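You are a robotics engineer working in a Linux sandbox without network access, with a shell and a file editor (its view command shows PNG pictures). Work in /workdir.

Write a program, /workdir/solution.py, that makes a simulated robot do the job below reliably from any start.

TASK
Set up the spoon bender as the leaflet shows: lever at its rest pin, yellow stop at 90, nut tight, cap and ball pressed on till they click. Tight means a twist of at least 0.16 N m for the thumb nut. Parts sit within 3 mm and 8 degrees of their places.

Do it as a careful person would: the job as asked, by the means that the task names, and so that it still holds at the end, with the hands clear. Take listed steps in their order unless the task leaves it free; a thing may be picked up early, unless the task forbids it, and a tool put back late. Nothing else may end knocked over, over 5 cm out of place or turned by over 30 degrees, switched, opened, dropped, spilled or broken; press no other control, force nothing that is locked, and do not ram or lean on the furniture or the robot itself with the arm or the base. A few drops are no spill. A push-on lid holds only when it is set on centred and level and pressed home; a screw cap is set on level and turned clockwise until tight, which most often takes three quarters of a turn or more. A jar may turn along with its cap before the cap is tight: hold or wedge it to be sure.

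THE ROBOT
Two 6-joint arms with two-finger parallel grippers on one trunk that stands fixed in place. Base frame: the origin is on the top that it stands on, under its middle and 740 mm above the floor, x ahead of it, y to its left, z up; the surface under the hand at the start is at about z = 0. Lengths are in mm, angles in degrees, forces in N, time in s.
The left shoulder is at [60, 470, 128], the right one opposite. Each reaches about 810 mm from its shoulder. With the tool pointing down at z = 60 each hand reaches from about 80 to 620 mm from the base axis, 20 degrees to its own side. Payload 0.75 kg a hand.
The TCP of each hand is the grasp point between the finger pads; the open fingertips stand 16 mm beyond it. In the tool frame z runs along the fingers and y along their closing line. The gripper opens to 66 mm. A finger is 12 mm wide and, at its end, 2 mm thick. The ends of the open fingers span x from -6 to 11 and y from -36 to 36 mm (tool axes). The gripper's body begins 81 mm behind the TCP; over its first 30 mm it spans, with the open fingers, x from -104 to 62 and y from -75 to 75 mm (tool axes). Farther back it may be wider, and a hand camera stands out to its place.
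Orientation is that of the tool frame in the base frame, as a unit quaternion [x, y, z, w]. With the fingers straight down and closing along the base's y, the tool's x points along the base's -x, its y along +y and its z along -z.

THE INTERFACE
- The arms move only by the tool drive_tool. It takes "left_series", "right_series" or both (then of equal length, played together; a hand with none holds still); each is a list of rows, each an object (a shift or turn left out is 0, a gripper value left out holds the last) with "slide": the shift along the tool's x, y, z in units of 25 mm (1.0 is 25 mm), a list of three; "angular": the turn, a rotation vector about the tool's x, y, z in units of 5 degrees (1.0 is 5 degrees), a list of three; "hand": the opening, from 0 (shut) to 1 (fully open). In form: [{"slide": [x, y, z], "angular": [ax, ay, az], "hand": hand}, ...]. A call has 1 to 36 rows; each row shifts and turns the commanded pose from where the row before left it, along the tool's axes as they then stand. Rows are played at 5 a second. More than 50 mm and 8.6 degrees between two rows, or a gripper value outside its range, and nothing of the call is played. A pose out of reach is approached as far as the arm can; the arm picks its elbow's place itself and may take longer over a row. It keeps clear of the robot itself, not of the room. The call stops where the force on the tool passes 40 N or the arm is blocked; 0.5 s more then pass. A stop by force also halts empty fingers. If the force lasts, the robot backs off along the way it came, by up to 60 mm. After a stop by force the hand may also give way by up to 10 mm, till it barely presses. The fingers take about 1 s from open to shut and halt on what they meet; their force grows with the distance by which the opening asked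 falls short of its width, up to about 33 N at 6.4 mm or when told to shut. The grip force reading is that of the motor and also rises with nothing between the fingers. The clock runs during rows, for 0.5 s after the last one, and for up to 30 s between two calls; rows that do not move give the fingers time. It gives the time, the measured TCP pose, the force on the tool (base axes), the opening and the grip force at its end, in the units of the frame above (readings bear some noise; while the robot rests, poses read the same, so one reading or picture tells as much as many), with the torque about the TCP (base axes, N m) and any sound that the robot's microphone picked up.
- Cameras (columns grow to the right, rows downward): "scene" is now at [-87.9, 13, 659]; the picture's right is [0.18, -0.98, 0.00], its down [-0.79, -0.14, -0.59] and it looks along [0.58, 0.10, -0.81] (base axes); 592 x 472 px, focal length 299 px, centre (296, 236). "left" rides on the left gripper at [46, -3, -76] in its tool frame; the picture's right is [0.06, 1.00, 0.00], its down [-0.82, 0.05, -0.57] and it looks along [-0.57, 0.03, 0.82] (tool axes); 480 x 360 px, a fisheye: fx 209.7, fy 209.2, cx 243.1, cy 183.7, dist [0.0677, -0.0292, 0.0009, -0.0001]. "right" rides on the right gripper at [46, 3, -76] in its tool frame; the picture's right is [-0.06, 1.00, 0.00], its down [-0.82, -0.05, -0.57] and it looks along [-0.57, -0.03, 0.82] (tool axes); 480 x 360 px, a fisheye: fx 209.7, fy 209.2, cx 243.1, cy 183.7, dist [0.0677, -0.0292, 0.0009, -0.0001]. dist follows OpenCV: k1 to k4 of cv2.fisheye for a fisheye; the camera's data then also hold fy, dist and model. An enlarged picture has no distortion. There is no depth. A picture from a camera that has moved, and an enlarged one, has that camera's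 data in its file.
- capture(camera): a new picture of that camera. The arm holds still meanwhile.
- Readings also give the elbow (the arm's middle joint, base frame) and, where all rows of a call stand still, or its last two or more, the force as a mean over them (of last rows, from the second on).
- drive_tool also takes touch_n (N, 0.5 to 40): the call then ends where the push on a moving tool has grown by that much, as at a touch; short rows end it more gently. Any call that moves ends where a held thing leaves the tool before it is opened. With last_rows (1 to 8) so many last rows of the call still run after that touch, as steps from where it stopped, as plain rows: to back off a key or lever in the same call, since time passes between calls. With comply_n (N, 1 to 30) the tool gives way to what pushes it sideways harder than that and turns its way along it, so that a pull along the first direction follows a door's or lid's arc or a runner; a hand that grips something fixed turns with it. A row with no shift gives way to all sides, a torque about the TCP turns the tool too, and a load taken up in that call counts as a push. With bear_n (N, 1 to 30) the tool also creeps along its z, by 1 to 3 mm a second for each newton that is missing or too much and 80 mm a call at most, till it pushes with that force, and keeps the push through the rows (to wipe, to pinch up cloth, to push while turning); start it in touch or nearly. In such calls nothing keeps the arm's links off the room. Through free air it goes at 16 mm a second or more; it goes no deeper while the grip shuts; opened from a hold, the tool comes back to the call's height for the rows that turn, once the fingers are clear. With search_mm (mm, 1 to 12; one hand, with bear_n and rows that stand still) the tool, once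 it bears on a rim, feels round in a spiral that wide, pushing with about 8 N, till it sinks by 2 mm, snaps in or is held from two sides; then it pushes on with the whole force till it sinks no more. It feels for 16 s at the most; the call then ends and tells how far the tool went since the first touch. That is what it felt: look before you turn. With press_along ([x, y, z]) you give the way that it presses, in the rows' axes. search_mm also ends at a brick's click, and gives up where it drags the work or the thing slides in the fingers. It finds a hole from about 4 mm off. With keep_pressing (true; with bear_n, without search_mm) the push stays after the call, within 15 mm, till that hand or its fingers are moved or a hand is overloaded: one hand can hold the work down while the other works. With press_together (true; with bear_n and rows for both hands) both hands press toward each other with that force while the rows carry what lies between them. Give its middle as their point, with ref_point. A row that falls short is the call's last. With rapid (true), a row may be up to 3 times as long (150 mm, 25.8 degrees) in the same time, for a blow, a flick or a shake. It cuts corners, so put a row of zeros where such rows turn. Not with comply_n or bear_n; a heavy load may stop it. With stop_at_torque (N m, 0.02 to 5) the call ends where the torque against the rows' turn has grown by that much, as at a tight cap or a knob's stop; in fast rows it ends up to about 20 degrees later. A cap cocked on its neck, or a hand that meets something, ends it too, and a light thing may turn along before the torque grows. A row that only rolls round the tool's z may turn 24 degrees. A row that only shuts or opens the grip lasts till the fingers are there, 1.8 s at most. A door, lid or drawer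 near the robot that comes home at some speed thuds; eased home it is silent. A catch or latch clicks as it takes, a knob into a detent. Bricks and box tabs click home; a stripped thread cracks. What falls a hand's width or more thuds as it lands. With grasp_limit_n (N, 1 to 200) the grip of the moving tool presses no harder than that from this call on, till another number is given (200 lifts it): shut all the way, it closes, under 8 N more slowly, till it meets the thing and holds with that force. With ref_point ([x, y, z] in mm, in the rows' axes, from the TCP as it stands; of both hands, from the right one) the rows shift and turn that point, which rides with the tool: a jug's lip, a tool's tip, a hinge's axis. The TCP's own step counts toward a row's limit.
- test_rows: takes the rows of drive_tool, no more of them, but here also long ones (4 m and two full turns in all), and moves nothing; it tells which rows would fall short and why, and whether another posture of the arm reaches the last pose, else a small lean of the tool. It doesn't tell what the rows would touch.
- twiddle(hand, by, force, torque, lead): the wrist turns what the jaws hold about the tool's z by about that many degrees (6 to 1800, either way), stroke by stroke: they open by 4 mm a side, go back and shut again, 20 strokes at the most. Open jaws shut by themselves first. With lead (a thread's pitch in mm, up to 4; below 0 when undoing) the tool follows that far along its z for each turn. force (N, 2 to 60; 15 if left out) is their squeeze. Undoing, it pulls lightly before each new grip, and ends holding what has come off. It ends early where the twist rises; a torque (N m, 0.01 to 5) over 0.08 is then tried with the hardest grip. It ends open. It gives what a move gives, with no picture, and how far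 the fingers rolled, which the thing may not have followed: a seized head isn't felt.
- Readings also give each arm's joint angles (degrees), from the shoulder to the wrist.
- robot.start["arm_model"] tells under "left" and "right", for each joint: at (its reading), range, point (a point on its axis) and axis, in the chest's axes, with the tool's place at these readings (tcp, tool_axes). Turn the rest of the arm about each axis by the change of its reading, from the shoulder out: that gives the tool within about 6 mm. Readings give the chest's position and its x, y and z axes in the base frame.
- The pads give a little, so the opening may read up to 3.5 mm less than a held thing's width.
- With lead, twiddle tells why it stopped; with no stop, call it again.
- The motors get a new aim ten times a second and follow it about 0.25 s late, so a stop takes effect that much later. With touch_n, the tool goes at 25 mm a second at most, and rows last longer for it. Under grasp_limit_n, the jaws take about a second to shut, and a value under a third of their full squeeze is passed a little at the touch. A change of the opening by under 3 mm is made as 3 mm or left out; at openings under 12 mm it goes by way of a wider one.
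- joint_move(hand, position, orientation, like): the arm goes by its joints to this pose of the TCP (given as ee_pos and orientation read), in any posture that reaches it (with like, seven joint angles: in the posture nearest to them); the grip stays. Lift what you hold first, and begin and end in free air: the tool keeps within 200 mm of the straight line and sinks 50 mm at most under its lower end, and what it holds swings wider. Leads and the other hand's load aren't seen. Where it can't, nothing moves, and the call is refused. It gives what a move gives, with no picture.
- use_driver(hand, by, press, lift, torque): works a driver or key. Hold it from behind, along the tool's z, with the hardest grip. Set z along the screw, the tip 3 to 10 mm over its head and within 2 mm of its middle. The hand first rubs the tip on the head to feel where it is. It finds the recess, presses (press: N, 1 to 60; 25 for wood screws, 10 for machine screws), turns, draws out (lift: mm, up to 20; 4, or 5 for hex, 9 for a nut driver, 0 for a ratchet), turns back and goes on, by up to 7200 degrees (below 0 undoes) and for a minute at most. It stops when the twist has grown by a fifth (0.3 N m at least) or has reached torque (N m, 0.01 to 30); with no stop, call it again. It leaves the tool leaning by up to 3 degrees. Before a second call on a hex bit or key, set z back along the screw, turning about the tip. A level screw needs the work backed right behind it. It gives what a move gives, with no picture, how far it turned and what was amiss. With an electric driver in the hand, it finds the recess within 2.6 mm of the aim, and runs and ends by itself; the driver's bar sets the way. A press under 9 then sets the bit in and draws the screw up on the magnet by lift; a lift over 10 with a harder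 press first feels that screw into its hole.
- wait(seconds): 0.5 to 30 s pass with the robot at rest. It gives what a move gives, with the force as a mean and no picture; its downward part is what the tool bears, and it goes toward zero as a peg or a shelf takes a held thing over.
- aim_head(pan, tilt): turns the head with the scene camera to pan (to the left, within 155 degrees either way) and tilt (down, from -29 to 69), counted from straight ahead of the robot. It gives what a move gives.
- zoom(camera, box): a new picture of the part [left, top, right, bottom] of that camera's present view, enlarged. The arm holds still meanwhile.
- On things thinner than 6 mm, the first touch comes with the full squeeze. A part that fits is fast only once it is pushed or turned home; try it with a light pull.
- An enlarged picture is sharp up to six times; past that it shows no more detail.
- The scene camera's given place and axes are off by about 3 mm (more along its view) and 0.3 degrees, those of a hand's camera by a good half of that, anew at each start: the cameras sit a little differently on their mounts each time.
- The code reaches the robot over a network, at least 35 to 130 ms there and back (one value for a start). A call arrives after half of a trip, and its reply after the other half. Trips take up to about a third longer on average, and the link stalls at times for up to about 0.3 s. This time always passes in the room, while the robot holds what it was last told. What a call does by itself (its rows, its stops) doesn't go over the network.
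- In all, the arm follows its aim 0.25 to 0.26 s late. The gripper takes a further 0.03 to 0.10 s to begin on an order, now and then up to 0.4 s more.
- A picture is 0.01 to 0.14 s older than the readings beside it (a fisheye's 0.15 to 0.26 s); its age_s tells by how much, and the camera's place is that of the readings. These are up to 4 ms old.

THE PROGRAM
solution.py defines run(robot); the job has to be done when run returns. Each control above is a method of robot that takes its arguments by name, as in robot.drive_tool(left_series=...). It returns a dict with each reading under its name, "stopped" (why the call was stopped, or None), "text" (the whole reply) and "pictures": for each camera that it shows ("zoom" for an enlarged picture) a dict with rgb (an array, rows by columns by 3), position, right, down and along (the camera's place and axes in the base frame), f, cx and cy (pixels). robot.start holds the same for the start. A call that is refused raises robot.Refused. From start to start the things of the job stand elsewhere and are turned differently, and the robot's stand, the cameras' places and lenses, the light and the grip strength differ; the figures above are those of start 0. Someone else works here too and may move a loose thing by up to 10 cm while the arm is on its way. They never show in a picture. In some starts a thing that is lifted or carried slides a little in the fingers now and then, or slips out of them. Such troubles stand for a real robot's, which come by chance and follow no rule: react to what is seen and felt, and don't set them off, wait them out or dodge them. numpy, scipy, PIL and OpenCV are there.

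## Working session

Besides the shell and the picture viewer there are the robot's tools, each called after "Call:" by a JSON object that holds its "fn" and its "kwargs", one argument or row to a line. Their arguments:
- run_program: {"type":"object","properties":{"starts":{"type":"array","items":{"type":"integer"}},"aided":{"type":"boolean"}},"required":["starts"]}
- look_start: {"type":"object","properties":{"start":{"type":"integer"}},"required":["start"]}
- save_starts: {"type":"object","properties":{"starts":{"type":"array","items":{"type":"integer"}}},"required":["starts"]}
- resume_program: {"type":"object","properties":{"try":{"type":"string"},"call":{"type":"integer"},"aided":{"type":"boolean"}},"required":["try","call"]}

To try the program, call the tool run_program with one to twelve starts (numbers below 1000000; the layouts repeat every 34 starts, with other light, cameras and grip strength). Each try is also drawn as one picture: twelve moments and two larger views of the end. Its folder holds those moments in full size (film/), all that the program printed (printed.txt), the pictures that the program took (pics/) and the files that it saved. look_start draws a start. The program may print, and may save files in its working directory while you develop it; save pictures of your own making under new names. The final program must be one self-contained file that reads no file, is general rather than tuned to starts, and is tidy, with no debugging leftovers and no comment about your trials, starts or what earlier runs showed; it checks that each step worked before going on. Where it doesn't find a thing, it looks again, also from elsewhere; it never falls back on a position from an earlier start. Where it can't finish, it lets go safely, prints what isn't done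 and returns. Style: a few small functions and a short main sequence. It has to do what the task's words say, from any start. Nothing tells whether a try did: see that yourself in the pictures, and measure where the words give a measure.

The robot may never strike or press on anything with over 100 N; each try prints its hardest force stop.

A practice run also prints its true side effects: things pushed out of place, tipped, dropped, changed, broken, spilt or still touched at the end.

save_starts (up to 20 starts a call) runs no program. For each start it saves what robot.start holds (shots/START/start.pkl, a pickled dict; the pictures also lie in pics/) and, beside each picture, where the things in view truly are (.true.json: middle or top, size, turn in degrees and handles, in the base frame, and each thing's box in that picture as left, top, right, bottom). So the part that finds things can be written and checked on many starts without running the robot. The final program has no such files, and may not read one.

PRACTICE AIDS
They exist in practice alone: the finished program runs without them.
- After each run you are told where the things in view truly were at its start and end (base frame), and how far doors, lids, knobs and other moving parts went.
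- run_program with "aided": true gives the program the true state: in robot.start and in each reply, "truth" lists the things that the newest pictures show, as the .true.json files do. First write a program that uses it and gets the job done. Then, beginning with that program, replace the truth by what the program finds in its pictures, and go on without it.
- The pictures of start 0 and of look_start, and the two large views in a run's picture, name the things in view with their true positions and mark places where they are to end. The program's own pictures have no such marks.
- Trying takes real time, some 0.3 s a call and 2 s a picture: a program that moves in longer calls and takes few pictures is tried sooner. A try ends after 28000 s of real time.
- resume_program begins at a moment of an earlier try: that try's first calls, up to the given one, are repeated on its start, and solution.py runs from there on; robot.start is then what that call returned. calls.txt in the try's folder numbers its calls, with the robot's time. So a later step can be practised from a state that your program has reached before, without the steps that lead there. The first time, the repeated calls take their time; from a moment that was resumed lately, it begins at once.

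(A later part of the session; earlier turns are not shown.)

```bash
cd /workdir; cat dev/src/c_vision.py dev/src/d_arm.py
```

```text
# ---------------------------------------------------------------- measuring in pictures

Fit = namedtuple("Fit", "pose support weight")     # support: the share of the outline that is seen
NO_FIT = Fit(None, 0, None)


def camera_pose(picture):
    pose = shift(*picture["position"])
    axes = np.column_stack([picture[key] for key in ("right", "down", "along")])
    pose[:3, :3] = Rotation.from_matrix(axes).as_matrix()
    return pose


class View:
    """An undistorted picture; `locate` tells its camera's pose by the errors known at the time."""

    def __init__(self, picture, locate, depth=750):
        self.locate, self.pose, self.f, self.depth = locate, locate(), picture["f"], depth
        self.centre = np.array([picture["cx"], picture["cy"]]) - 0.5
        self.rgb = cv2.GaussianBlur(picture["rgb"].astype(np.float32), (0, 0), 0.9)
        self.size = np.array(self.rgb.shape[1::-1])
        red, _, blue = np.moveaxis(self.rgb, 2, 0)
        self.cues = {BLUE: np.log(np.maximum(blue - red, 0) + 12) / 2, LIGHT: np.log(blue + 8)}
        self.tones = np.log(self.rgb + 12)
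        self.clear = np.pad(np.ones(self.size[::-1] - 8, bool), 4)

    def pixels(self, points):
        local = carry(inv(self.pose), points)
        return local[..., :2] / np.maximum(local[..., 2:], 1) * self.f + self.centre

    def cells(self, pixels):
        x, y = np.moveaxis(np.clip(pixels + 0.5, 0, self.size - 1).astype(int), -1, 0)
        return y, x

    def shows(self, pixels):
        return self.clear[self.cells(pixels)]

    def on_level(self, pixels, z):
        """Where the rays through these pixels meet a level plane."""
        flat = (np.asarray(pixels, float) - self.centre) / self.f
        rays = np.insert(flat, 2, 1, axis=-1) @ self.pose[:3, :3].T
        return self.pose[:3, 3] + rays * (z - self.pose[2, 3]) / np.minimum(rays[..., 2:], -1e-3)

    def outline(self, shape, pose):
        """A shape's visible edge points: own coordinates, pixels, pixel normals and cues."""
        points, tangents, cues = shape(carry(inv(pose), self.pose[:3, 3]))
        pixels = self.pixels(carry(pose, points))
        along = self.pixels(carry(pose, points + 0.1 * tangents)) - pixels
        normals = along[:, ::-1] * [1, -1] / (norm(along, axis=1, keepdims=True) + 1e-9)
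        return points, pixels, normals, cues

    @cached_property
    def grain(self):
        """Each pixel's edge as a complex number: its clearness, and its direction doubled."""
        width = max(self.f / self.depth, 1.4)
        down, right = np.gradient(cv2.GaussianBlur(self.tones, (0, 0), 0.4 * width), axis=(0, 1))
        slopes = (right + 1j * down) * width
        return gaussian_filter((slopes ** 2).sum(2) / ((abs(slopes) ** 2).sum(2) + 0.04 ** 2), 0.8 * width)

    @cached_property
    def tints(self):
        """Each pixel's tint against the table's, which fills most of the working area."""
        pixels = self.pixels(grid(250, 10) + [300, 100, 0])
        tones = self.tones - np.median(sample(self.tones, pixels[self.shows(pixels)]), axis=0)
        return tones @ np.array([[1 / 3, 1, 0], [1 / 3, -1, -1], [1 / 3, 0, 1]], np.float32)

    def match(self, shape, attitude, spots):
        """Score and pose where, of some neighbouring spots, a shape's outline follows the edges best."""
        points, _, normals, _ = self.outline(shape, shift(*spots.mean(0)) @ attitude)
        cells = self.cells(self.pixels(carry(attitude, points[::2]) + spots[:, None]))
        scores = (((self.grain[cells] * (normals[::2] @ [1, -1j]) ** 2).real - 0.1) * self.clear[cells]).sum(1)
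        return scores.max(), shift(*spots[scores.argmax()]) @ attitude

    def covered(self, things):
        """The mask of the pixels that these things (pose, shape) fill."""
        mask = np.zeros(self.rgb.shape[:2], np.uint8)
        for pose, shape in things:
            pixels = np.clip(self.outline(shape, pose)[1], -9000, 9000)
            cv2.fillConvexPoly(mask, cv2.convexHull(pixels.astype(np.int32)), 1)
        return mask


def sample(image, pixels):
    if image.ndim == 3:
        return np.stack([sample(image[..., k], pixels) for k in range(3)], -1)
    return map_coordinates(image, [pixels[..., 1], pixels[..., 0]], order=1, mode="nearest")


def nearest_edges(view, pixels, normals, cues, reach):
    """For each point: how far along its normal the likeliest edge lies, and whether there is one."""
    steps = np.arange(-reach - 3, reach + 3.1, 0.5)
    line = pixels[:, None] + steps[:, None] * normals[:, None]
    tones, colours = sample(view.tones, line), sample(view.rgb, line)
    strength = norm(tones[:, 4:] - tones[:, :-4], axis=2) * 2
    for cue, image in view.cues.items():
        profile = sample(image, line[cues == cue])
        strength[cues == cue] = profile[:, 4:] - profile[:, :-4]
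    steps, rows = steps[2:-2], np.arange(len(pixels))
    peak = (strength >= np.roll(strength, 1, 1)) & (strength >= np.roll(strength, -1, 1))
    merit = peak * np.sqrt(np.clip(strength, 0, 0.8)) * np.exp(-0.5 * (steps / reach) ** 2)
    best = merit[:, 4:-4].argmax(1) + 4
    near = best[:, None] + np.arange(-3, 4)
    slope = norm(colours[:, 3:-1] - colours[:, 1:-3], axis=2)[rows[:, None], near] ** 4 + 1e-9
    found = peak[rows, best] & (strength[rows, best] > 0.13) & view.shows(pixels)
    return (slope * steps[near]).sum(1) / slope.sum(1), found


def refine(views, shape, guess, spread, reaches=(4, 3, 2, 2), start=None):
    """Pulls a shape onto the edges in the views; spread says how far each of its axes may give."""
    pose, prior = guess if start is None else start, np.diag(np.asarray(spread, float) ** -2)
    for reach in reaches:
        slopes, gaps, shown = [], [], 0
        for view in views:
            points, pixels, normals, cues = view.outline(shape, pose)
            gap, found = nearest_edges(view, pixels, normals, cues, reach)
            moved = [view.pixels(carry(pose @ nudge(step), points)) for step in np.eye(6) * 0.01]
            slopes.append((((moved - pixels) * normals).sum(2).T * 100)[found])
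            gaps.append(gap[found])
            shown += view.shows(pixels).sum()
        slopes, gaps, step = np.vstack(slopes), np.concatenate(gaps), np.zeros(6)
        for scale in np.geomspace(reach, max(0.6, reach / 5), 8):
            trust = (1 + ((gaps - slopes @ step) / scale) ** 2) ** -2 / (2 * scale) ** 2
            weight = slopes.T @ (slopes * trust[:, None])
            step = np.linalg.solve(weight + prior, slopes.T @ (trust * gaps) - prior @ step_between(guess, pose))
        pose = pose @ nudge(step)
    return Fit(pose, (abs(gaps - slopes @ step) < 1).sum() / max(shown, 40), weight)


# ---------------------------------------------------------------- the arms

SHOULDER = {"left": shift(60, 470, 128), "right": shift(60, -470, 128)}
JOINT_SIGN = {"left": np.array([-1, 1, 1, -1, 1, -1]), "right": np.ones(6)}
JOINT_LOW = np.array([-130, -45, 28, -100, 16, -160])
JOINT_HIGH = np.array([130, 67, 168, 100, 120, 160])
UPPER_ARM, FOREARM, WRIST = (60, 0, 300), 300, (0, 0, -200)
SAG = np.array([0, 0.9, 0.5, 0, 0, 0])       # how far the joints rest from their command
RUN_UP = np.array([0.8, 1.9, 1.5, 0, 0, 0])  # more than the joints' friction bands
STIFFNESS = np.repeat([4.8, 1.2], 3)         # N m a degree
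UP, DOWN = np.array([0, 0, 1.0]), turn("y", 180)
STILL = {"slide": [0, 0, 0]}


def forward(side, q):
    elbow = SHOULDER[side] @ turn("z", q[0]) @ turn("y", q[1]) @ shift(*UPPER_ARM)
    wrist = elbow @ turn("y", q[2]) @ shift(z=FOREARM)
    return wrist @ turn("z", q[3]) @ turn("y", q[4]) @ turn("z", q[5]) @ shift(z=-WRIST[2])


def inverse(side, tool):
    """Joint angles for a tool pose, or None if it is out of reach."""
    x, y, z = carry(inv(SHOULDER[side]) @ tool, WRIST)
    upper, crank = norm(UPPER_ARM), np.arctan2(UPPER_ARM[0], UPPER_ARM[2])
    cosine = (x * x + y * y + z * z - upper ** 2 - FOREARM ** 2) / (2 * upper * FOREARM)
    if abs(cosine) > 1:
        return None
    bend = np.arccos(cosine)
    rise = np.arctan2(np.hypot(x, y), z) - np.arctan2(FOREARM * np.sin(bend), upper + FOREARM * cosine)
    q = np.degrees([np.arctan2(y, x), rise - crank, bend + crank])
    wrist = turn("y", -q[1] - q[2]) @ turn("z", -q[0]) @ tool
    return np.r_[q, heading(wrist[:2, 2]), lean(wrist[:3, 2]), heading([-wrist[2, 0], wrist[2, 1]])]


def rows_through(poses):
    steps = [step_between(a, b) for a, b in zip(poses, poses[1:])]
    return [{"slide": list(step[:3] / 25), "angular": list(step[3:] / 5)} for step in steps]


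class Arm:
    """One arm: its readings, the errors found in them, and its moves in true coordinates."""

    def __init__(self, robot, side):
        self.robot, self.side = robot, side
        self.offsets, self.camera_error = np.zeros(6), np.eye(4)
        self.read(robot.start)
        self.lens = robot.start["pictures"][side]
        self.nominal_mount = inv(self.reading) @ camera_pose(self.lens)
        self.aim, self.shut, self.clicked, self.tare, self.way_up = self.q - SAG, False, False, 0.0, None

    def read(self, reply):
        self.reply, self.width = reply, reply[self.side + "_gripper_width"]
        self.reading = shift(*reply[self.side + "_ee_pos"])
        self.reading[:3, :3] = Rotation.from_quat(reply[self.side + "_orientation"]).as_matrix()
        q = np.delete(reply[self.side + "_joint angles"], 2) * JOINT_SIGN[self.side]
        grain = np.repeat([0.05, 0.04], 3)
        self.q = q + least_squares(
            lambda d: np.r_[step_between(self.reading, forward(self.side, q + d)) / grain, d / 0.03],
            np.zeros(6), max_nfev=2).x

    @property
    def tool(self):
        return forward(self.side, self.q + self.offsets)

    @property
    def mount(self):
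        return self.nominal_mount @ self.camera_error

    def allows(self, q):
        """Whether a true posture lies well within the joints' ranges."""
        return q is not None and ((q - self.offsets > JOINT_LOW) & (q - self.offsets < JOINT_HIGH)).all()

    def drive(self, rows, aim, **options):
        """Plays rows that lead to the commanded posture `aim`; tells why they were stopped, if they were."""
        for first in range(0, len(rows), 36):
            self.read(self.robot.drive_tool(**{self.side + "_series": rows[first:first + 36]}, **options))
            self.clicked |= any(sound in str(self.reply.get("heard")) for sound in ("snap", "click"))
            if self.reply["stopped"]:
                break
        self.aim = self.q - SAG if self.reply["stopped"] or aim is None else aim
        if "left the tool" in str(self.reply["stopped"]) and not self.holding:
            raise Trouble("the part slipped out of the fingers")
        return self.reply["stopped"]

    def swing(self, *postures, pace=30):
        """Goes through true postures, all joints turning evenly; the command keeps its lead."""
        aims = [self.aim] + [q - self.offsets + self.aim - self.q for q in postures]
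        poses = [forward(self.side, self.aim)]
        for a, b in zip(aims, aims[1:]):
            probe = [forward(self.side, q) for q in np.linspace(a, b, 7)]
            steps = np.array([step_between(*pair) for pair in zip(probe, probe[1:])]) * 6
            count = int(max(norm(steps[:, :3], axis=1).max() / pace, norm(steps[:, 3:], axis=1).max() / 7)) + 1
            poses += [forward(self.side, q) for q in np.linspace(a, b, count + 1)[1:]]
        if self.drive(rows_through(poses) + [STILL], aims[-1]):
            raise Trouble("a move was cut short: " + self.reply["stopped"])
        if abs(self.aim + SAG - self.q).max() > 5:
            self.aim = self.q - SAG
            raise Trouble("the arm did not get where it was sent")

    def go(self, tool, pace=20):
        q = inverse(self.side, tool)
        if q is None:
            raise Trouble("a pose is out of reach")
        self.swing(q, pace=pace)

    def slide(self, way, pace=12, **options):
        """A straight shift; tells why it was stopped, if it was."""
        aim, count = forward(self.side, self.aim), int(norm(way) / pace) + 1
        rows = [{"slide": list(aim[:3, :3].T @ way / count / 25)}] * count
        return self.drive(rows + [STILL], inverse(self.side, shift(*way) @ aim), **options)

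    def roll(self, angle, pace, **options):
        """Turns the hand about its own axis; tells why it was stopped, if it was."""
        count = int(abs(angle) / pace) + 1
        rows = [{"angular": [0, 0, angle / count / 5]}] * count
        return self.drive(rows + [STILL], self.aim + [0, 0, 0, 0, 0, angle], **options)

    def push(self, force):
        """Pushes down so many newtons harder, straining each joint by its share so that nothing slides aside."""
        aim = self.aim + force * self.strain
        self.drive(rows_through([forward(self.side, q) for q in (self.aim, aim)]) + [STILL] * 2, aim, rapid=True)

    def relax(self):
        if self.load > 2:
            self.push(-self.load)
        self.aim = self.q - SAG

    def approach(self, tool, point=(0, 0, 0)):
        """Brings a point of the tool down on its place so that no joint turns back through its friction."""
        goal, q = carry(tool, point), inverse(self.side, tool)
        if q is None:
            raise Trouble("a pose is out of reach")
        run_up = carry(forward(self.side, q - RUN_UP), WRIST) - carry(tool, WRIST)
        for share in (2, 1.15, 0.7):
            self.go(shift(*share * run_up) @ tool)
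        for offset in (0.35 * run_up, 0.04 * run_up + 3 * UP, 0):
            self.slide(goal + offset - carry(self.tool, point))
        self.tare += self.load

    @property
    def load(self):
        """How much harder the tool is pushed up than at the end of its last approach."""
        return self.reply[self.side + "_ft_force"][2] - self.tare

    @property
    def strain(self):
        """How far each joint is commanded past the arm for a newton's push down."""
        rises = [forward(self.side, q)[2, 3] - self.tool[2, 3] for q in self.q + self.offsets + np.eye(6)]
        return -np.degrees(rises) / 1000 / STIFFNESS

    @property
    def holding(self):
        return self.shut and self.width > 4

    @property
    def twist(self):
        return self.reply[self.side + "_ft_torque"][2]

    def jaws(self, width, **options):
        self.shut = width == 0
        self.drive([{"hand": float(np.clip(width / 66, 0, 1))}, STILL], self.aim, **options)

    def look(self, point=None, radius=None, fingers=False):
        """An enlarged view round a point, or a wide one; the fingers are blanked unless they are wanted."""
        box, local = [100, 0, 380, 280], 130 * UP
        if point is not None:
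            local = carry(inv(self.tool @ self.mount), point)
            angle = np.arctan2(norm(local[:2]), local[2])
            bent = angle * np.polyval([*self.lens["dist"][::-1], 1], angle ** 2) * self.lens["f"]
            half = np.clip(radius / norm(local) * self.lens["f"], 40, 140)
            middle = local[:2] / norm(local[:2]) * bent + [self.lens["cx"], self.lens["cy"]]
            middle = np.clip(middle, half, [480 - half, 360 - half])
            box = [*(middle - half), *(middle + half)]
        picture = self.robot.zoom(camera=self.side, box=[int(v) for v in box])["pictures"]["zoom"]
        q, seen_from = self.q, inv(forward(self.side, self.q)) @ camera_pose(picture)
        view = View(picture, lambda: forward(self.side, q + self.offsets) @ seen_from @ self.camera_error, local[2])
        if not fingers:
            corners = np.hstack([finger_corners(self.width, back) + [[1, 0, 1]] for back in (0, 26, 66)])
            pair = [(self.tool, lambda eye, p=points: joined([(p, p)])) for points in corners.reshape(2, -1, 3)]
            view.clear &= cv2.dilate(view.covered(pair), np.ones((7, 7))) == 0
        return view
```

```bash
cd /workdir; cat dev/src/e_world.py dev/src/f_find.py
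```

```text
# ---------------------------------------------------------------- the bench and the calibration

ARM_SPREAD = [1, 0.5, 0.7, 3, 3, 3] + [1.5] * 3 + [0.2] * 3      # joint offsets, camera mount
HEAD_SPREAD = [2.5, 2.5, 5, 0.3, 0.3, 0.3]
COARSE, FINE = (50, 40, 30, 20, 12, 8, 4, 3, 2), (12, 8, 4, 3, 2)   # how far edges are sought, in pixels
ROBOT_SOLIDS = [(shift(), Turned([(55, 0, 20), (35, 0, 700)]))] + [
    (shift(*pose[:2, 3]), Turned([(104, 0, 25), (70, 0, 160)])) for pose in SHOULDER.values()]


class Bench:
    """What is known of the bench: the plate, the parts, the obstacles, and the errors of arms and cameras."""

    def __init__(self, robot):
        self.robot = robot
        self.arms = {side: Arm(robot, side) for side in ("left", "right")}
        self.head_error, self.plate, self.first_plate = np.eye(4), None, None
        self.sightings, self.errors = [], np.zeros(33)
        self.poses, self.solids, self.clutter = {}, list(ROBOT_SOLIDS), np.zeros((0, 3))
        self.loose, self.mistakes = list(PARTS), {name: [] for name in PARTS}

    def look(self, point=None, radius=None):
        """The scene camera's whole view, or its view round a point of the last whole one."""
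        if point is None:
            picture = self.robot.capture(camera="scene")["pictures"]["scene"]
        else:
            half = max(radius * self.whole.f / norm(point - self.whole.pose[:3, 3]), 39) * np.array([1.254, 1])
            middle = np.clip(self.whole.pixels(point), half, self.whole.size - half)
            box = [int(v) for v in (*(middle - half), *(middle + half))]
            picture = self.robot.zoom(camera="scene", box=box)["pictures"]["zoom"]
        view = View(picture, lambda: camera_pose(picture) @ self.head_error)
        if point is None:
            self.whole = view
        return view

    def learn(self, view, fit, expected):
        """Adds a sighting, with the pose that its thing should have before the camera, and refits all errors."""
        doubt = inv(fit.weight + 1e-6 * np.eye(6)) + np.diag([0.3] * 3 + [0.08] * 3) ** 2
        self.sightings.append((inv(view.pose) @ fit.pose, expected, np.linalg.cholesky(inv(doubt)).T))
        spread = np.r_[ARM_SPREAD, ARM_SPREAD, HEAD_SPREAD, 50, 50, 10]

        def misfit(errors):
            self.adopt(errors)
            misses = [root @ step_between(seen, expect()) for seen, expect, root in self.sightings]
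            return np.concatenate([errors / spread, *misses])

        self.adopt(least_squares(misfit, self.errors, max_nfev=4, x_scale=spread).x)

    def adopt(self, errors):
        self.errors = errors
        for arm, own in zip(self.arms.values(), errors[:24].reshape(2, 12)):
            arm.offsets, arm.camera_error = own[:6], nudge(own[6:])
        self.head_error = nudge(errors[24:30])
        self.plate = self.first_plate @ shift(*errors[30:32]) @ turn("z", errors[32])

    def seat(self, name):
        part = PARTS[name]
        return (self.plate if part.on == "plate" else self.poses[part.on]) @ part.seat

    def credit(self, name, fit):
        """A fit's support, less for each time that the same sighting came to nothing."""
        gaps = [] if fit.pose is None else [(fit.pose - pose)[:3] for pose in self.mistakes[name]]
        return fit.support * 0.7 ** sum(norm(gap[:, 3]) < 15 and norm(gap[:, 2]) < 0.5 for gap in gaps)

    def things(self, without=None):
        """Pose and shape of everything known but one part."""
        parts = [(pose, PARTS[name].shape) for name, pose in self.poses.items() if name != without]
        return self.solids + [(self.plate, solid) for solid in PLATE_SOLIDS] + parts

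    def tops(self):
        """Pose and box of the level tops on which a part may have fallen, from the lowest up."""
        lever = [] if LEVER in self.loose else [(self.poses[LEVER], Lever.bar)]
        return [(self.plate, PLATE), (self.plate, PAD)] + lever

    def gaps(self, points, without=None):
        return distance(self.things(without), points)


def distance(things, points):
    return np.min([solid.distance(carry(inv(pose), points)) for pose, solid in things], axis=0)


def facing(side, point, yaw=0.0, tilt=0.0):
    """A tool pose at a point: yaw counts from the arm's own direction, tilt points the fingers outward."""
    outward = heading(point - SHOULDER[side][:3, 3])
    return shift(*point) @ turn("z", outward) @ turn("y", -tilt) @ turn("z", yaw) @ DOWN


def park(arm):
    posture = np.array([-8 if arm.side == "left" else 8, -20, 108, 0, 92, 0])
    if norm(arm.q + arm.offsets - posture) > 10:
        arm.swing(posture)


def find_plate(bench):
    view = bench.look()
    red, green, blue = np.moveaxis(view.rgb, 2, 0)
    spots = view.on_level(np.argwhere((blue > 1.5 * red + 4) & (blue > 1.15 * green))[:, ::-1], PLATE_TOP)
    spots = spots[(spots[:, 0] > 80) & (spots[:, 0] < 700)]
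    if len(spots) < 200:
        raise Trouble("the plate is not in view")
    spot = spots[norm(spots - np.median(spots, axis=0), axis=1) < 150].mean(0)
    view = bench.look(spot, 125)
    guesses = [shift(*spot) @ turn("z", yaw) @ shift(*-(PLATE.low + PLATE.high) / 2) for yaw in range(0, 360, 30)]
    fit = max((refine([view], plate_shape, guess, [30, 30, 6, 0.5, 0.5, 30], COARSE) for guess in guesses),
              key=lambda fit: fit.support)
    if fit.support < 0.55:
        raise Trouble("the plate is not clearly seen")
    bench.first_plate = shift(*fit.pose[:2, 3], PLATE_TOP) @ turn("z", heading(fit.pose[:2, 0]))
    bench.learn(view, fit, lambda: inv(view.locate()) @ bench.plate)


def sight_plate(bench, arm):
    view = arm.look()
    fit = max((refine([view], plate_shape, bench.plate, [15] * 3 + [5] * 3, reaches) for reaches in (COARSE, FINE)),
              key=lambda fit: fit.support)
    if fit.support > 0.5:
        bench.learn(view, fit, lambda: inv(view.locate()) @ bench.plate)
    return fit.support > 0.5


def sight_fingers(bench, arm):
    arm.jaws(40)
    view = arm.look(arm.tool[:3, 3], 36, fingers=True)
    view.pose = arm.mount
    fit = refine([view], finger_shape(arm.width), np.eye(4), [2] * 3 + [0.2] * 3, COARSE[2:])
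    if fit.support > 0.6:
        bench.learn(view, fit, lambda: inv(arm.mount))
    arm.jaws(66)


def calibrate(bench):
    """Finds the plate, then the errors of both arms by looking at it from several sides."""
    for arm in bench.arms.values():
        park(arm)
    bench.robot.aim_head(pan=15, tilt=55)
    find_plate(bench)
    middle = carry(bench.plate, [25, 10, 0])
    looks = {"left": [((0, 0, 140), 0, 0), ((-10, 0, 120), 70, 0), ((-50, 30, 120), 0, 20),
                      ((-20, 0, 120), -60, 0), ((-40, -70, 120), -90, 0)],
             "right": [((-60, -130, 160), 0, 35), ((-110, -150, 130), 30, 15), ((-20, -130, 130), -40, 30)]}
    for side, arm in bench.arms.items():
        sight_fingers(bench, arm)
        good = 0
        for offset, yaw, tilt in looks[side]:
            tool = facing(side, middle + offset, yaw, tilt)
            if arm.allows(inverse(side, tool)):
                arm.go(tool, pace=30)
                good += sight_plate(bench, arm)
        park(arm)
        if good < 2:
            raise Trouble(f"the {side} hand's camera does not find the plate")


# ---------------------------------------------------------------- finding things

# Lightness, red against green and blue against green: logarithms, counted from the table's.
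TINTS = {BALL: (-0.7, 1.1, 0.15), CAP: (-0.4, -0.76, -0.3), "angle stop": (-0.23, 0.13, -1.06),
         NUT: (-0.7, 0.16, -0.66), "spacer ring": (-0.8, 0.32, -0.5), LEVER: (-0.9, -0.12, 0.25),
         "roller": (0.35, -0.08, 0.17), "forming die": (-0.3, -0.07, 0.16), "tall stop": (-0.25, -0.06, 0.15)}
LYING = {BALL: [80.5], "angle stop": [79.5], NUT: [90, 63]}      # tilts; other parts lie level
LEAFLET_FACE, LEAFLET = Box((-210, 0, 0), (210, 301, 0)), Box((-210, 0, -170), (210, 301, 0))


def mosaic(bench):
    """One sharp view of the whole working area, joined from six enlarged pictures."""
    whole, rows = bench.look(), []
    for top in (132, 250):
        tiles = [bench.robot.zoom(camera="scene", box=[left, top, left + 148, top + 118])["pictures"]["zoom"]
                 for left in (74, 222, 370)]
        rows.append(np.hstack([tile["rgb"] * (whole.rgb[top:top + 118, left:left + 148].mean((0, 1))
                                              / tile["rgb"].mean((0, 1))) for left, tile in zip((74, 222, 370), tiles)]))
    picture = dict(tiles[0], rgb=np.vstack(rows), cy=tiles[0]["cy"] + len(rows[0]))
    return View(picture, whole.locate)


def find_furniture(bench):
    """The two leaflets, the back wall behind them, and the left wall, where the table's brightness drops."""
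    view, wall = bench.whole, Box((0, -2000, 0), (500, 2000, 1500))
    for ys in (range(-60, 420, 5), range(-660, -330, 5)):
        spots = np.array([[x, y, 0.0] for x in range(370, 640, 5) for y in ys])
        guesses = [view.match(LEAFLET_FACE, turn("z", yaw) @ turn("x", 61.7), spots) for yaw in range(-114, -65, 2)]
        bench.solids.append((shift(-5) @ max(guesses, key=lambda guess: guess[0])[1], LEAFLET))
    bench.solids.append((shift(max(pose[0, 3] for pose, _ in bench.solids) + 200), wall))
    ys = np.arange(540, 760, 2.0)
    brightness = sample(view.tones[..., 0], view.pixels([[[x, y, 0] for x in range(250, 480, 6)] for y in ys]))
    drop = np.clip(brightness[:-4] - brightness[4:], -0.25, 0.25).mean(1)
    bench.solids.append((shift(y=ys[drop.argmax()]) @ turn("z", 90), wall))


def mark(name):
    """A point of a part round which its tint shows."""
    return np.array([90, 0, 10] if name == LEVER else [0, 0, 0.85 * PARTS[name].height])


def resting(name, tilt, yaw=0):
    """A part's pose on the table, with its mark over the origin."""
    pose = turn("z", yaw) @ turn("y", tilt) @ shift(*-mark(name))
    return shift(z=-heights(name, pose).min()) @ pose


def attitudes(name):
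    """The poses in which a part usually rests, and those in which it may also."""
    if name == LEVER:
        return [turn("z", yaw) @ resting(name, 0) for yaw in range(0, 360, 4)], []
    lying = [turn("z", yaw) @ pose for pose in [resting(name, tilt) for tilt in LYING.get(name, [90])]
             for yaw in range(0, 360, 12)]
    if name == BALL:
        return lying + [resting(name, 0)], []
    return [resting(name, 0)], lying + [resting(name, 180)] * (name not in ("spacer ring", "forming die", "roller"))


def merit(view, name, pose, support):
    """How much of a view a part in this pose explains."""
    return (support - 0.3) * view.shows(view.outline(PARTS[name].shape, pose)[1]).sum()


def best_fit(view, name, guesses, rise, count=6, credit=lambda fit: fit.support):
    """Of the likeliest guesses (score, pose), the one that explains most; rise: how far heights may be off."""
    fits, shape = [], PARTS[name].shape
    for _, pose in sorted(guesses, key=lambda guess: -guess[0])[:count]:
        spin = 4 if name == LEVER else 0.01
        spread = [4, 4, rise, 0.2, 0.2, spin] if abs(pose[2, 2]) > 0.9 else [rise, 4, 4, 8, 1, 0.01]
        fits += [refine([view], shape, pose, spread, reaches) for reaches in (FINE, FINE[2:])]
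    return max(fits, key=lambda fit: merit(view, name, fit.pose, credit(fit)), default=NO_FIT)


def patches(bench, view, name):
    """The pixels of a part's tint, in open view, that nothing known accounts for; in small groups."""
    known = [(pose, PARTS[other].shape) for other, pose in bench.poses.items()
             if other != name and (other != LEVER or LEVER in bench.loose)]
    known += [(bench.plate, solid) for solid in PLATE_SOLIDS[2:]] + ROBOT_SOLIDS[1:]
    leeway = [0.35, 0.1, 0.14] + 0.25 * np.abs(TINTS[name])
    mask = (norm((view.tints - TINTS[name]) / leeway, axis=2) < 1) & (view.covered(known) == 0)
    mask = cv2.dilate(cv2.erode(mask.astype(np.uint8), np.ones((4, 4))), np.ones((17, 17)))
    pixels = np.argwhere(mask[::3, ::3])[:, ::-1] * 3
    rays = np.array([view.on_level(pixels, z) for z in (10, 50, 90, 130)])
    pixels = pixels[(rays[0, :, 1] > -290) & (distance(bench.solids, rays) > 0).all(0)]
    return [pixels[(pixels // 120 == cell).all(1)] for cell in np.unique(pixels // 120, axis=0)]


def find_part(bench, view, name):
    """Searches a view for a part, on the table and on the bender."""
    guesses, groups = [], patches(bench, view, name)
    for poses in attitudes(name):
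        for patch in groups:
            matches = []
            for pose in poses:
                height = carry(pose, mark(name))[2]
                spots = view.on_level(patch, height) - height * UP
                for frame, box in bench.tops():
                    raised = view.on_level(patch, height + carry(frame, box.high)[2]) - height * UP
                    over = box.distance(carry(inv(frame), raised)) < 1
                    spots[over] = raised[over]
                matches.append(view.match(PARTS[name].shape, pose, spots))
            guesses += sorted(matches, key=lambda match: -match[0])[:3]
        fit = best_fit(view, name, guesses, 0.1, 36, lambda fit: bench.credit(name, fit))
        if fit.support > 0.6 and not bench.mistakes[name]:
            break
    return fit


def survey(bench):
    """Finds the loose parts, and the other things on the table, with both arms out of the way."""
    for arm in bench.arms.values():
        park(arm)
    view = mosaic(bench)
    bench.poses = {name: pose for name, pose in bench.poses.items() if name not in bench.loose}
    for name in filter(bench.loose.__contains__, TINTS):
        fit = find_part(bench, view, name)
        if fit.support > 0.45:
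            bench.poses[name] = fit.pose
    known = cv2.dilate(view.covered(bench.things()[len(bench.solids):]), np.ones((9, 9)))
    other = cv2.erode((norm(view.tints / [0.6, 0.07, 0.11], axis=2) > 1).astype(np.uint8), np.ones((3, 3))) > known
    spots = view.on_level(np.argwhere(other[::3, ::3])[:, ::-1] * 3, 20)
    bench.clutter = spots[(spots[:, 0] > 40) & (distance(bench.solids, spots) > 0)]


def scout(bench, name):
    """Looks for a part also from the hands, which see what is hidden from the head."""
    views = [mosaic(bench)]
    for side, bearings in (("left", (-10, -35, -60)), ("right", (45, 65))):
        arm = bench.arms[side]
        for bearing, roll in itertools.product(bearings, (-90, 90)):
            arm.swing(np.array([bearing, 5, 85, 0, 90, roll]))
            views.append(arm.look())
        park(arm)
    fit = max((find_part(bench, view, name) for view in views), key=lambda fit: bench.credit(name, fit))
    if fit.support > 0.45:
        bench.poses[name] = fit.pose


def framing(name, pose):
    """The point and the radius of a view that shows a part."""
    half = PARTS[name].height / 2
    return (carry(pose, [70, 0, 10]), 110) if name == LEVER else (carry(pose, half * UP), half + 35)


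def aligned(name, pose, like):
    """A part's pose, spun about its axis, if it is round, to be as near to another pose as it can."""
    spin = inv(pose) @ like
    return pose if name == LEVER else pose @ turn("z", heading([spin[0, 0] + spin[1, 1], spin[1, 0] - spin[0, 1]]))


def look_closely(bench, arm, name):
    """Measures a part from the hand that hovers over it; tells whether it lies as it was thought to."""
    pose, shape = bench.poses.pop(name), PARTS[name].shape
    view = arm.look(*framing(name, pose))
    spots = grid(24, 0.9) + [*carry(pose, mark(name))[:2], heights(name, pose).min()]
    yaws = [0] if upright(pose) and name != LEVER else range(-9, 10, 3)
    alike = [shift(z=rise) @ turn("z", yaw) @ shift(*-spots.mean(0)) @ pose for yaw in yaws for rise in (-7, 0, 7)]
    fits = [best_fit(view, name, [view.match(shape, attitude, spots) for attitude in poses], 3)
            for poses in (alike, sum(attitudes(name), []))]
    fit = max(fits, key=lambda fit: merit(view, name, fit.pose, fit.support))
    if fit.support < 0.4:
        bench.mistakes[name].append(pose)
        raise Trouble(f"the {name} is not where it was seen")
    bench.poses[name] = aligned(name, fit.pose, pose)
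    return abs(step_between(pose, bench.poses[name])).max() < 15


def sight_lever(bench, views, plate):
    """Measures how the lever is turned on its post, by the sides of its bar; tells whether they are seen."""
    post = shift(*PARTS[LEVER].seat[:3, 3])
    for angles, enough in ((lever_angle(bench) + np.arange(-2, 2.2, 0.7), 0.4), (np.arange(-2, 50, 0.7), 0.55)):
        poses = sorted((plate @ post @ turn("z", angle) for angle in angles), key=lambda pose: -sum(
            view.match(bar_sides, placed(pose, 0), pose[None, :3, 3])[0] for view in views))
        fit = max((refine(views, bar_sides, pose, [0.3, 0.3, 0.3, 0.1, 0.1, 1], FINE[1:]) for pose in poses[:3]),
                  key=lambda fit: fit.support)
        NOTE("  lever %.2f" % heading((inv(plate) @ fit.pose)[:2, 0]), SHOW("lever", fit.pose))
        if fit.support > enough:
            bench.poses[LEVER] = bench.plate @ inv(plate) @ fit.pose
            return True
    return False


def lever_angle(bench):
    return heading((inv(bench.plate) @ bench.poses[LEVER])[:2, 0])


def sight_seat(bench, arm, name, near, strict=False):
    """A part's seat as the hand that hovers over it sees it; near: its enlarged view; strict: the lever must show."""
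    views = [arm.look(), near]
    plate = refine(views, plate_shape, bench.plate, [1, 1, 1, 0.3, 0.3, 0.3], FINE).pose
    if PARTS[name].on == LEVER and not sight_lever(bench, views, plate) and strict:
        raise Trouble("the lever is not seen on its post")
    return plate @ inv(bench.plate) @ bench.seat(name)


def find_on_seat(bench, arm, name):
    """Looks at a seat from the hand that hovers over it; if the part is on its pin, notes its pose."""
    bench.poses.pop(name, None)
    point, radius = framing(name, bench.seat(name))
    view = arm.look(point, max(radius, 60))
    seat = sight_seat(bench, arm, name, view)
    guesses = [view.match(PARTS[name].shape, turn("z", yaw) @ placed(seat, 0), grid(1.5, 0.5) + seat[:3, 3] + rise * UP)
               for rise in range(0, int(PARTS[name].depth) + 2, 2) for yaw in (range(-6, 7, 2) if name == LEVER else [0])]
    fit = best_fit(view, name, guesses, 2)
    NOTE("  seat", step_between(seat, fit.pose))
    if fit.support > 0.45:
        bench.poses[name] = bench.seat(name) @ inv(seat) @ fit.pose


def off_seat(bench, name):
    """How far from its seat a part is known to be."""
    return norm((bench.poses[name] - bench.seat(name))[:3, 3]) if name in bench.poses else np.inf
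```

```bash
cd /workdir; cat dev/src/g_plan.py dev/src/h_hands.py
```

```text
# ---------------------------------------------------------------- planning

Plan = namedtuple("Plan", "arm hold width goal")     # hold: the tool's pose in the part's frame
HOVER, SPARE = 60, 11        # height for a last look; opening beyond a part's width


def route(arm, tool):
    """The postures that lead down to a tool pose from well above everything, or None."""
    low, near = (inverse(arm.side, shift(z=height) @ tool) for height in (0, HOVER))
    if low is None or near is None:
        return None
    reach = norm(carry(inv(SHOULDER[arm.side]) @ tool, WRIST)[:2])
    hub, high = (inverse(arm.side, SHOULDER[arm.side] @ turn("z", low[0]) @ shift(out, 0, up) @ DOWN)
                 for out, up in ((350, 70), (np.clip(reach, 290, 520), 45)))
    hub[5] = near[5]
    high[3:] = (hub[3:] + near[3:]) / 2
    return [hub, high, near, low]


def reaches(arm, tool):
    return all(arm.allows(inverse(arm.side, shift(z=height) @ tool)) for height in (0, HOVER))


def tightness(bench, arm, tool, width, name):
    """How close to things the arm comes on its way to a tool pose; infinite where it cannot go."""
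    if not reaches(arm, tool):
        return np.inf
    postures = route(arm, tool)
    postures = np.linspace(postures[:-1], postures[1:], 4, axis=1)[:, 1:].reshape(-1, 6)
    fingers, body, links = [], [], []
    for k, q in enumerate(postures):
        pose, opening = forward(arm.side, q), width if k > 5 else 66
        ends = np.vstack([finger_corners(opening, back) for back in (0, 6, 13, 21, 30, 40, 52, 66, 82)])
        fingers.append(carry(pose, np.vstack([ends, (ends[::2] + ends[1::2]) / 2])))
        body.append(carry(pose, HAND_BODY))
        upper = SHOULDER[arm.side] @ turn("z", q[0]) @ turn("y", q[1])
        links += [carry(upper, [20, 0, 300]), *np.linspace(carry(upper, UPPER_ARM), carry(pose, WRIST), 6)]
    fingers, body = np.vstack(fingers), np.vstack(body)
    gap = min(bench.gaps(fingers, name).min(), bench.gaps(body, name).min() - 5,
              bench.gaps(np.array(links)).min() - 45, body[:, 2].min() - 6)
    if gap < 1 or crowding(bench, body, 14) > 3:
        return np.inf
    return 120 / min(gap, 15) + 3 * crowding(bench, fingers, 4) ** 0.5


def crowding(bench, points, radius):
    """How many points of the clutter on the table have one of these points low over them."""
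    low = points[points[:, 2] < 25, :2]
    return (cKDTree(low).query(bench.clutter[:, :2], distance_upper_bound=radius)[0] < radius).sum() if len(low) else 0


def holds(name, pose):
    """The ways to grip a part where it lies: hold, width and how little it is liked."""
    floor, grips = heights(name, pose).min(), PARTS[name].grips[:1 if upright(pose) else None]
    for rank, (frame, width, spins, reach, middle) in enumerate(grips):
        tips = finger_corners(width + SPARE, 0)
        for spin, pitch in itertools.product(spins, range(5, 361, 5)):
            hold = frame @ turn("z", spin) @ turn("y", pitch) @ shift(-middle, 0, reach - TIP)
            tool = pose @ hold
            if tool[2, 2] < -0.6 and abs(tool[2, 1]) < 0.55:
                short = max(floor + 1.5 - carry(tool, tips)[:, 2].min(), 0) / -tool[2, 2]
                dislike = lean(-tool[:3, 2]) + 60 * abs(tool[2, 1]) + 3 * short + 40 * (rank > 0)
                if reach - short > 3:
                    yield hold @ shift(z=-short), width, dislike


def upright(pose):
    return lean(pose[:3, 2]) < 25


def heights(name, pose):
    """The heights of points all over a part's outline."""
    eyes = np.array([(900, 0, 0), (-900, 0, 0), (0, 900, 0), (0, -900, 0), (1, 0, 900)])
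    return carry(pose, np.vstack([PARTS[name].shape(eye)[0] for eye in eyes] + [PARTS[name].height * UP]))[:, 2]


def spun(goal, hold):
    """A round part's lying pose, spun so that the hand comes from above."""
    return goal if abs(goal[2, 2]) > 0.9 else goal @ turn("z", heading(-goal[2]) - heading(hold[:, 2]))


def cheapest(bench, name, pose, arms, goals, most_slant=180):
    """The safest way to take a part from a pose to one of the goal poses, or None."""
    options = [(cost + 5 * np.random.rand(), Plan(arm, hold, width, None))
               for hold, width, cost in holds(name, pose) if lean(-hold[:3, 2]) <= most_slant
               for arm in arms if reaches(arm, pose @ hold)]
    best, least = None, np.inf
    for cost, plan in sorted(options, key=lambda option: option[0]):
        ends = [spun(goal, plan.hold) for goal in goals]
        tilts = np.array([lean(-(goal @ plan.hold)[:3, 2]) for goal in ends])
        if not ends or tilts.min() > 61 or cost + tilts.min() + 16 > least:
            continue
        cost += tightness(bench, plan.arm, pose @ plan.hold, plan.width + SPARE, name)
        for k in np.argsort(tilts):
            if tilts[k] <= 61 and cost + tilts[k] + 8 < least:
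                total = cost + tilts[k] + tightness(bench, plan.arm, ends[k] @ plan.hold, plan.width + SPARE, name)
                if total < least:
                    best, least = plan._replace(goal=ends[k]), total
    return best


def free_spot(bench, name):
    """The clearest place on the table that both arms reach."""
    spots = grid(130, 15) + [210, 10, 10]
    spots = spots[(spots[:, 0] > 160) & (np.hypot(spots[:, 0] - 60, abs(spots[:, 1]) + 470) < 540)]
    room = bench.gaps(spots, name)
    if len(bench.clutter):
        room = np.minimum(room, np.sort(norm(spots[:, None] - bench.clutter, axis=2), axis=1)[:, :8].max(1))
    return spots[np.argmax(np.minimum(room, 90) - 0.05 * norm(spots - [210, 10, 0], axis=1))] * [1, 1, 0]


def plan_fitting(bench, name, pose):
    if not upright(pose):
        return None
    goals = [bench.seat(name) @ turn("z", spin) for spin in ([0] if name == LEVER else range(0, 360, 30))]
    return cheapest(bench, name, pose, [bench.arms["left"]], goals, 1 if name in (NUT, CAP, BALL) else 21)


def poses_at(name, spot, tilt):
    """A part's poses with some tilt on a spot, turned all ways round."""
    pose = turn("y", tilt) @ shift(-70 if name == LEVER else 0, 0, -PARTS[name].height / 2)
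    pose = shift(z=-heights(name, pose).min()) @ pose
    return [shift(*spot) @ turn("z", yaw) @ pose for yaw in range(0, 360, 20)]


def plan_moving(bench, name, pose):
    """A move to a free spot that stands the part up, or else lays it so that the next move can."""
    spot, arms, outline = free_spot(bench, name), bench.arms.values(), PARTS[name].shape(900 * UP + 1)[0]
    standing = [goal for goal in poses_at(name, spot, 0) if bench.gaps(carry(goal, outline), name).min() > 8]
    plan = cheapest(bench, name, pose, arms, standing)
    if plan or upright(pose):
        return plan
    lying = poses_at(name, spot, LYING.get(name, [90])[0])
    good = np.array([cheapest(bench, name, goal, arms, standing) is not None for goal in lying])
    for chosen in (good & np.roll(good, 1) & np.roll(good, -1), good):
        plan = plan or cheapest(bench, name, pose, arms, list(itertools.compress(lying, chosen)))
    for tilt in (105, 180) if pose[2, 2] < -0.9 else ():
        plan = plan or cheapest(bench, name, pose, arms, poses_at(name, spot, tilt))
    return plan


# ---------------------------------------------------------------- taking and putting

def come_down(arm, tool):
    """Goes from anywhere above the bench to hover over a tool pose."""
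    postures = route(arm, tool)
    if postures is None:
        raise Trouble("a pose is out of reach")
    arm.swing(*postures[:3])
    arm.way_up = postures[2::-1]


def draw_in(arm):
    """Goes back up the way that the arm last came down."""
    postures, arm.way_up = arm.way_up, None
    if postures:
        rise = forward(arm.side, postures[0])[2, 3] - arm.tool[2, 3]
        if rise > 15:
            arm.slide(rise * UP, pace=15)
        arm.swing(*postures[1:])


def lower(arm, tool, point, beyond=0.0, push=9.0):
    """Lowers a point of the tool onto its place, or until it meets a push; tells what is left to go."""
    goal = carry(tool, point)
    left = carry(arm.tool, point) - goal
    stride = np.clip((arm.tool - forward(arm.side, arm.q + arm.offsets + push * arm.strain))[2, 3], 2, 9)
    for _ in range(50):
        if left[2] + beyond < 0.7 or arm.load > push:
            break
        if arm.slide(-np.clip(left[2] + beyond, 1.2, stride) * UP - np.clip(left, -1, 1) * [0.6, 0.6, 0]):
            break
        left = carry(arm.tool, point) - goal
    return left[2]


def held_pose(arm, name, guess):
    """The pose of the gripped part in the tool's frame, where it may have slid or pivoted."""
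    if not arm.holding:
        raise Trouble(f"the {name} is not in the hand")
    tool, pad, lever = arm.tool, shift(PAD_MIDDLE, 0, TIP - 7), name == LEVER
    shape, half = PARTS[name].shape, PARTS[name].height / 2
    view = arm.look(carry(tool @ guess, [37, 0, 10] if lever else half * UP), 70 if lever else half + 25, fingers=True)
    slides = grid(4, 1)[:, [0, 2, 1]] @ tool[:3, :3].T
    spins = range(-18, 19, 2 if lever else 6) if lever or abs(guess[2, 2]) < 0.9 else [0]
    turned = [tool @ pad @ turn("y", pitch) @ turn("z", spin) @ inv(pad) @ guess
              for spin in spins for pitch in range(-15, 16, 5 if lever else 3)]
    best = NO_FIT
    for slip in (0, 7, 14, 21):
        expected = shift(z=-slip) @ tool @ guess
        starts = sorted((view.match(shape, placed(pose, 0), pose[:3, 3] + slides - slip * UP) for pose in turned),
                        key=lambda start: -start[0])
        for start in [expected] + [pose for _, pose in starts[:3]]:
            fit = refine([view], shape, expected, [3, 3, 3, 4, 4, 8 if lever else 0.01], FINE, start)
            best = max(best, fit, key=lambda fit: fit.support)
        if best.support > 0.6:
            break
    if best.support < 0.42:
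        raise Trouble(f"the {name} is not where it should be in the hand")
    return inv(tool) @ best.pose


def hover(bench, name, plan):
    """Brings an open hand over a part; tells whether the part lies as the plan supposes."""
    park(bench.arms["right" if plan.arm.side == "left" else "left"])
    plan.arm.jaws(66)
    come_down(plan.arm, bench.poses[name] @ plan.hold)
    return look_closely(bench, plan.arm, name)


def grasp(bench, name, plan):
    """Closes the hovering hand on a part; gives the part's pose in the tool's frame."""
    arm, tool = plan.arm, bench.poses[name] @ plan.hold
    arm.jaws(plan.width + SPARE)
    arm.approach(shift(z=heights(name, bench.poses[name]).max() + TIP + 3 - tool[2, 3]) @ tool)
    stuck = lower(arm, tool, [0, 0, 0])
    held = inv(arm.tool) @ bench.poses.pop(name)
    if stuck > 3:
        raise Trouble(f"the fingers met something beside the {name}")
    arm.relax()
    arm.jaws(0, grasp_limit_n=200)
    if abs(arm.width + 1 - plan.width) > 4:
        arm.jaws(plan.width + SPARE)
        raise Trouble(f"the grip missed the {name}")
    return shift(y=-(held @ plan.hold)[1, 3]) @ held


def take(bench, name, plan):
    """Picks a part up; gives its pose in the tool's frame."""
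    held, plan.arm.clicked = grasp(bench, name, plan), False
    plan.arm.slide(HOVER * UP, pace=15)
    held = held_pose(plan.arm, name, held)
    draw_in(plan.arm)
    return held


def let_go(bench, arm, name, pose):
    arm.relax()
    arm.jaws(arm.width + SPARE + arm.shut)
    bench.poses[name] = pose
    arm.slide(HOVER * UP, pace=15)


def set_down(bench, name, plan, held):
    arm = plan.arm
    come_down(arm, plan.goal @ plan.hold)
    held = held_pose(arm, name, held)
    tool = aligned(name, plan.goal, arm.tool @ held) @ inv(held)
    arm.approach(shift(z=6) @ tool)
    lower(arm, tool, [0, 0, 0], beyond=5, push=4)
    let_go(bench, arm, name, plan.goal)
    draw_in(arm)


def sink(arm, name, tool, foot):
    """Lowers a held part as far as it goes without force, feeling for the way where it stands on a rim."""
    for feel in (True, True, False):
        stuck = lower(arm, tool, foot, beyond=4, push=4.5)
        aside = norm((carry(arm.tool, foot) - carry(tool, foot))[:2])
        NOTE("  stuck", carry(arm.tool, foot) - carry(tool, foot), arm.reply["left_ft_force"], arm.width)
        if stuck < PARTS[name].loose or aside > 6 or not arm.holding:
            return arm.holding and aside <= 6
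        if feel:
            arm.drive([STILL] * 2, None, bear_n=9, search_mm=3, press_along=list(-arm.reading[2, :3]))
    return False


def insert(bench, name, plan, held):
    """Brings the held part over its pin or into its hole, measuring both from one place."""
    arm, depth = plan.arm, PARTS[name].depth
    come_down(arm, shift(z=depth - 25) @ plan.goal @ plan.hold)
    for _ in range(4):
        seat = sight_seat(bench, arm, name, arm.look(bench.seat(name)[:3, 3], 70))
        held = held_pose(arm, name, held)
        tool, foot = aligned(name, seat, arm.tool @ held) @ inv(held), held[:3, 3]
        arm.approach(shift(z=depth + 2.5) @ tool, foot)
        NOTE("  entry", carry(arm.tool, foot) - carry(tool, foot), step_between(arm.tool, tool)[3:])
        if sink(arm, name, tool, foot):
            return
        arm.slide((tool[2, 3] + depth + 35 - arm.tool[2, 3]) * UP)
    raise Trouble(f"the {name} does not go in")
```

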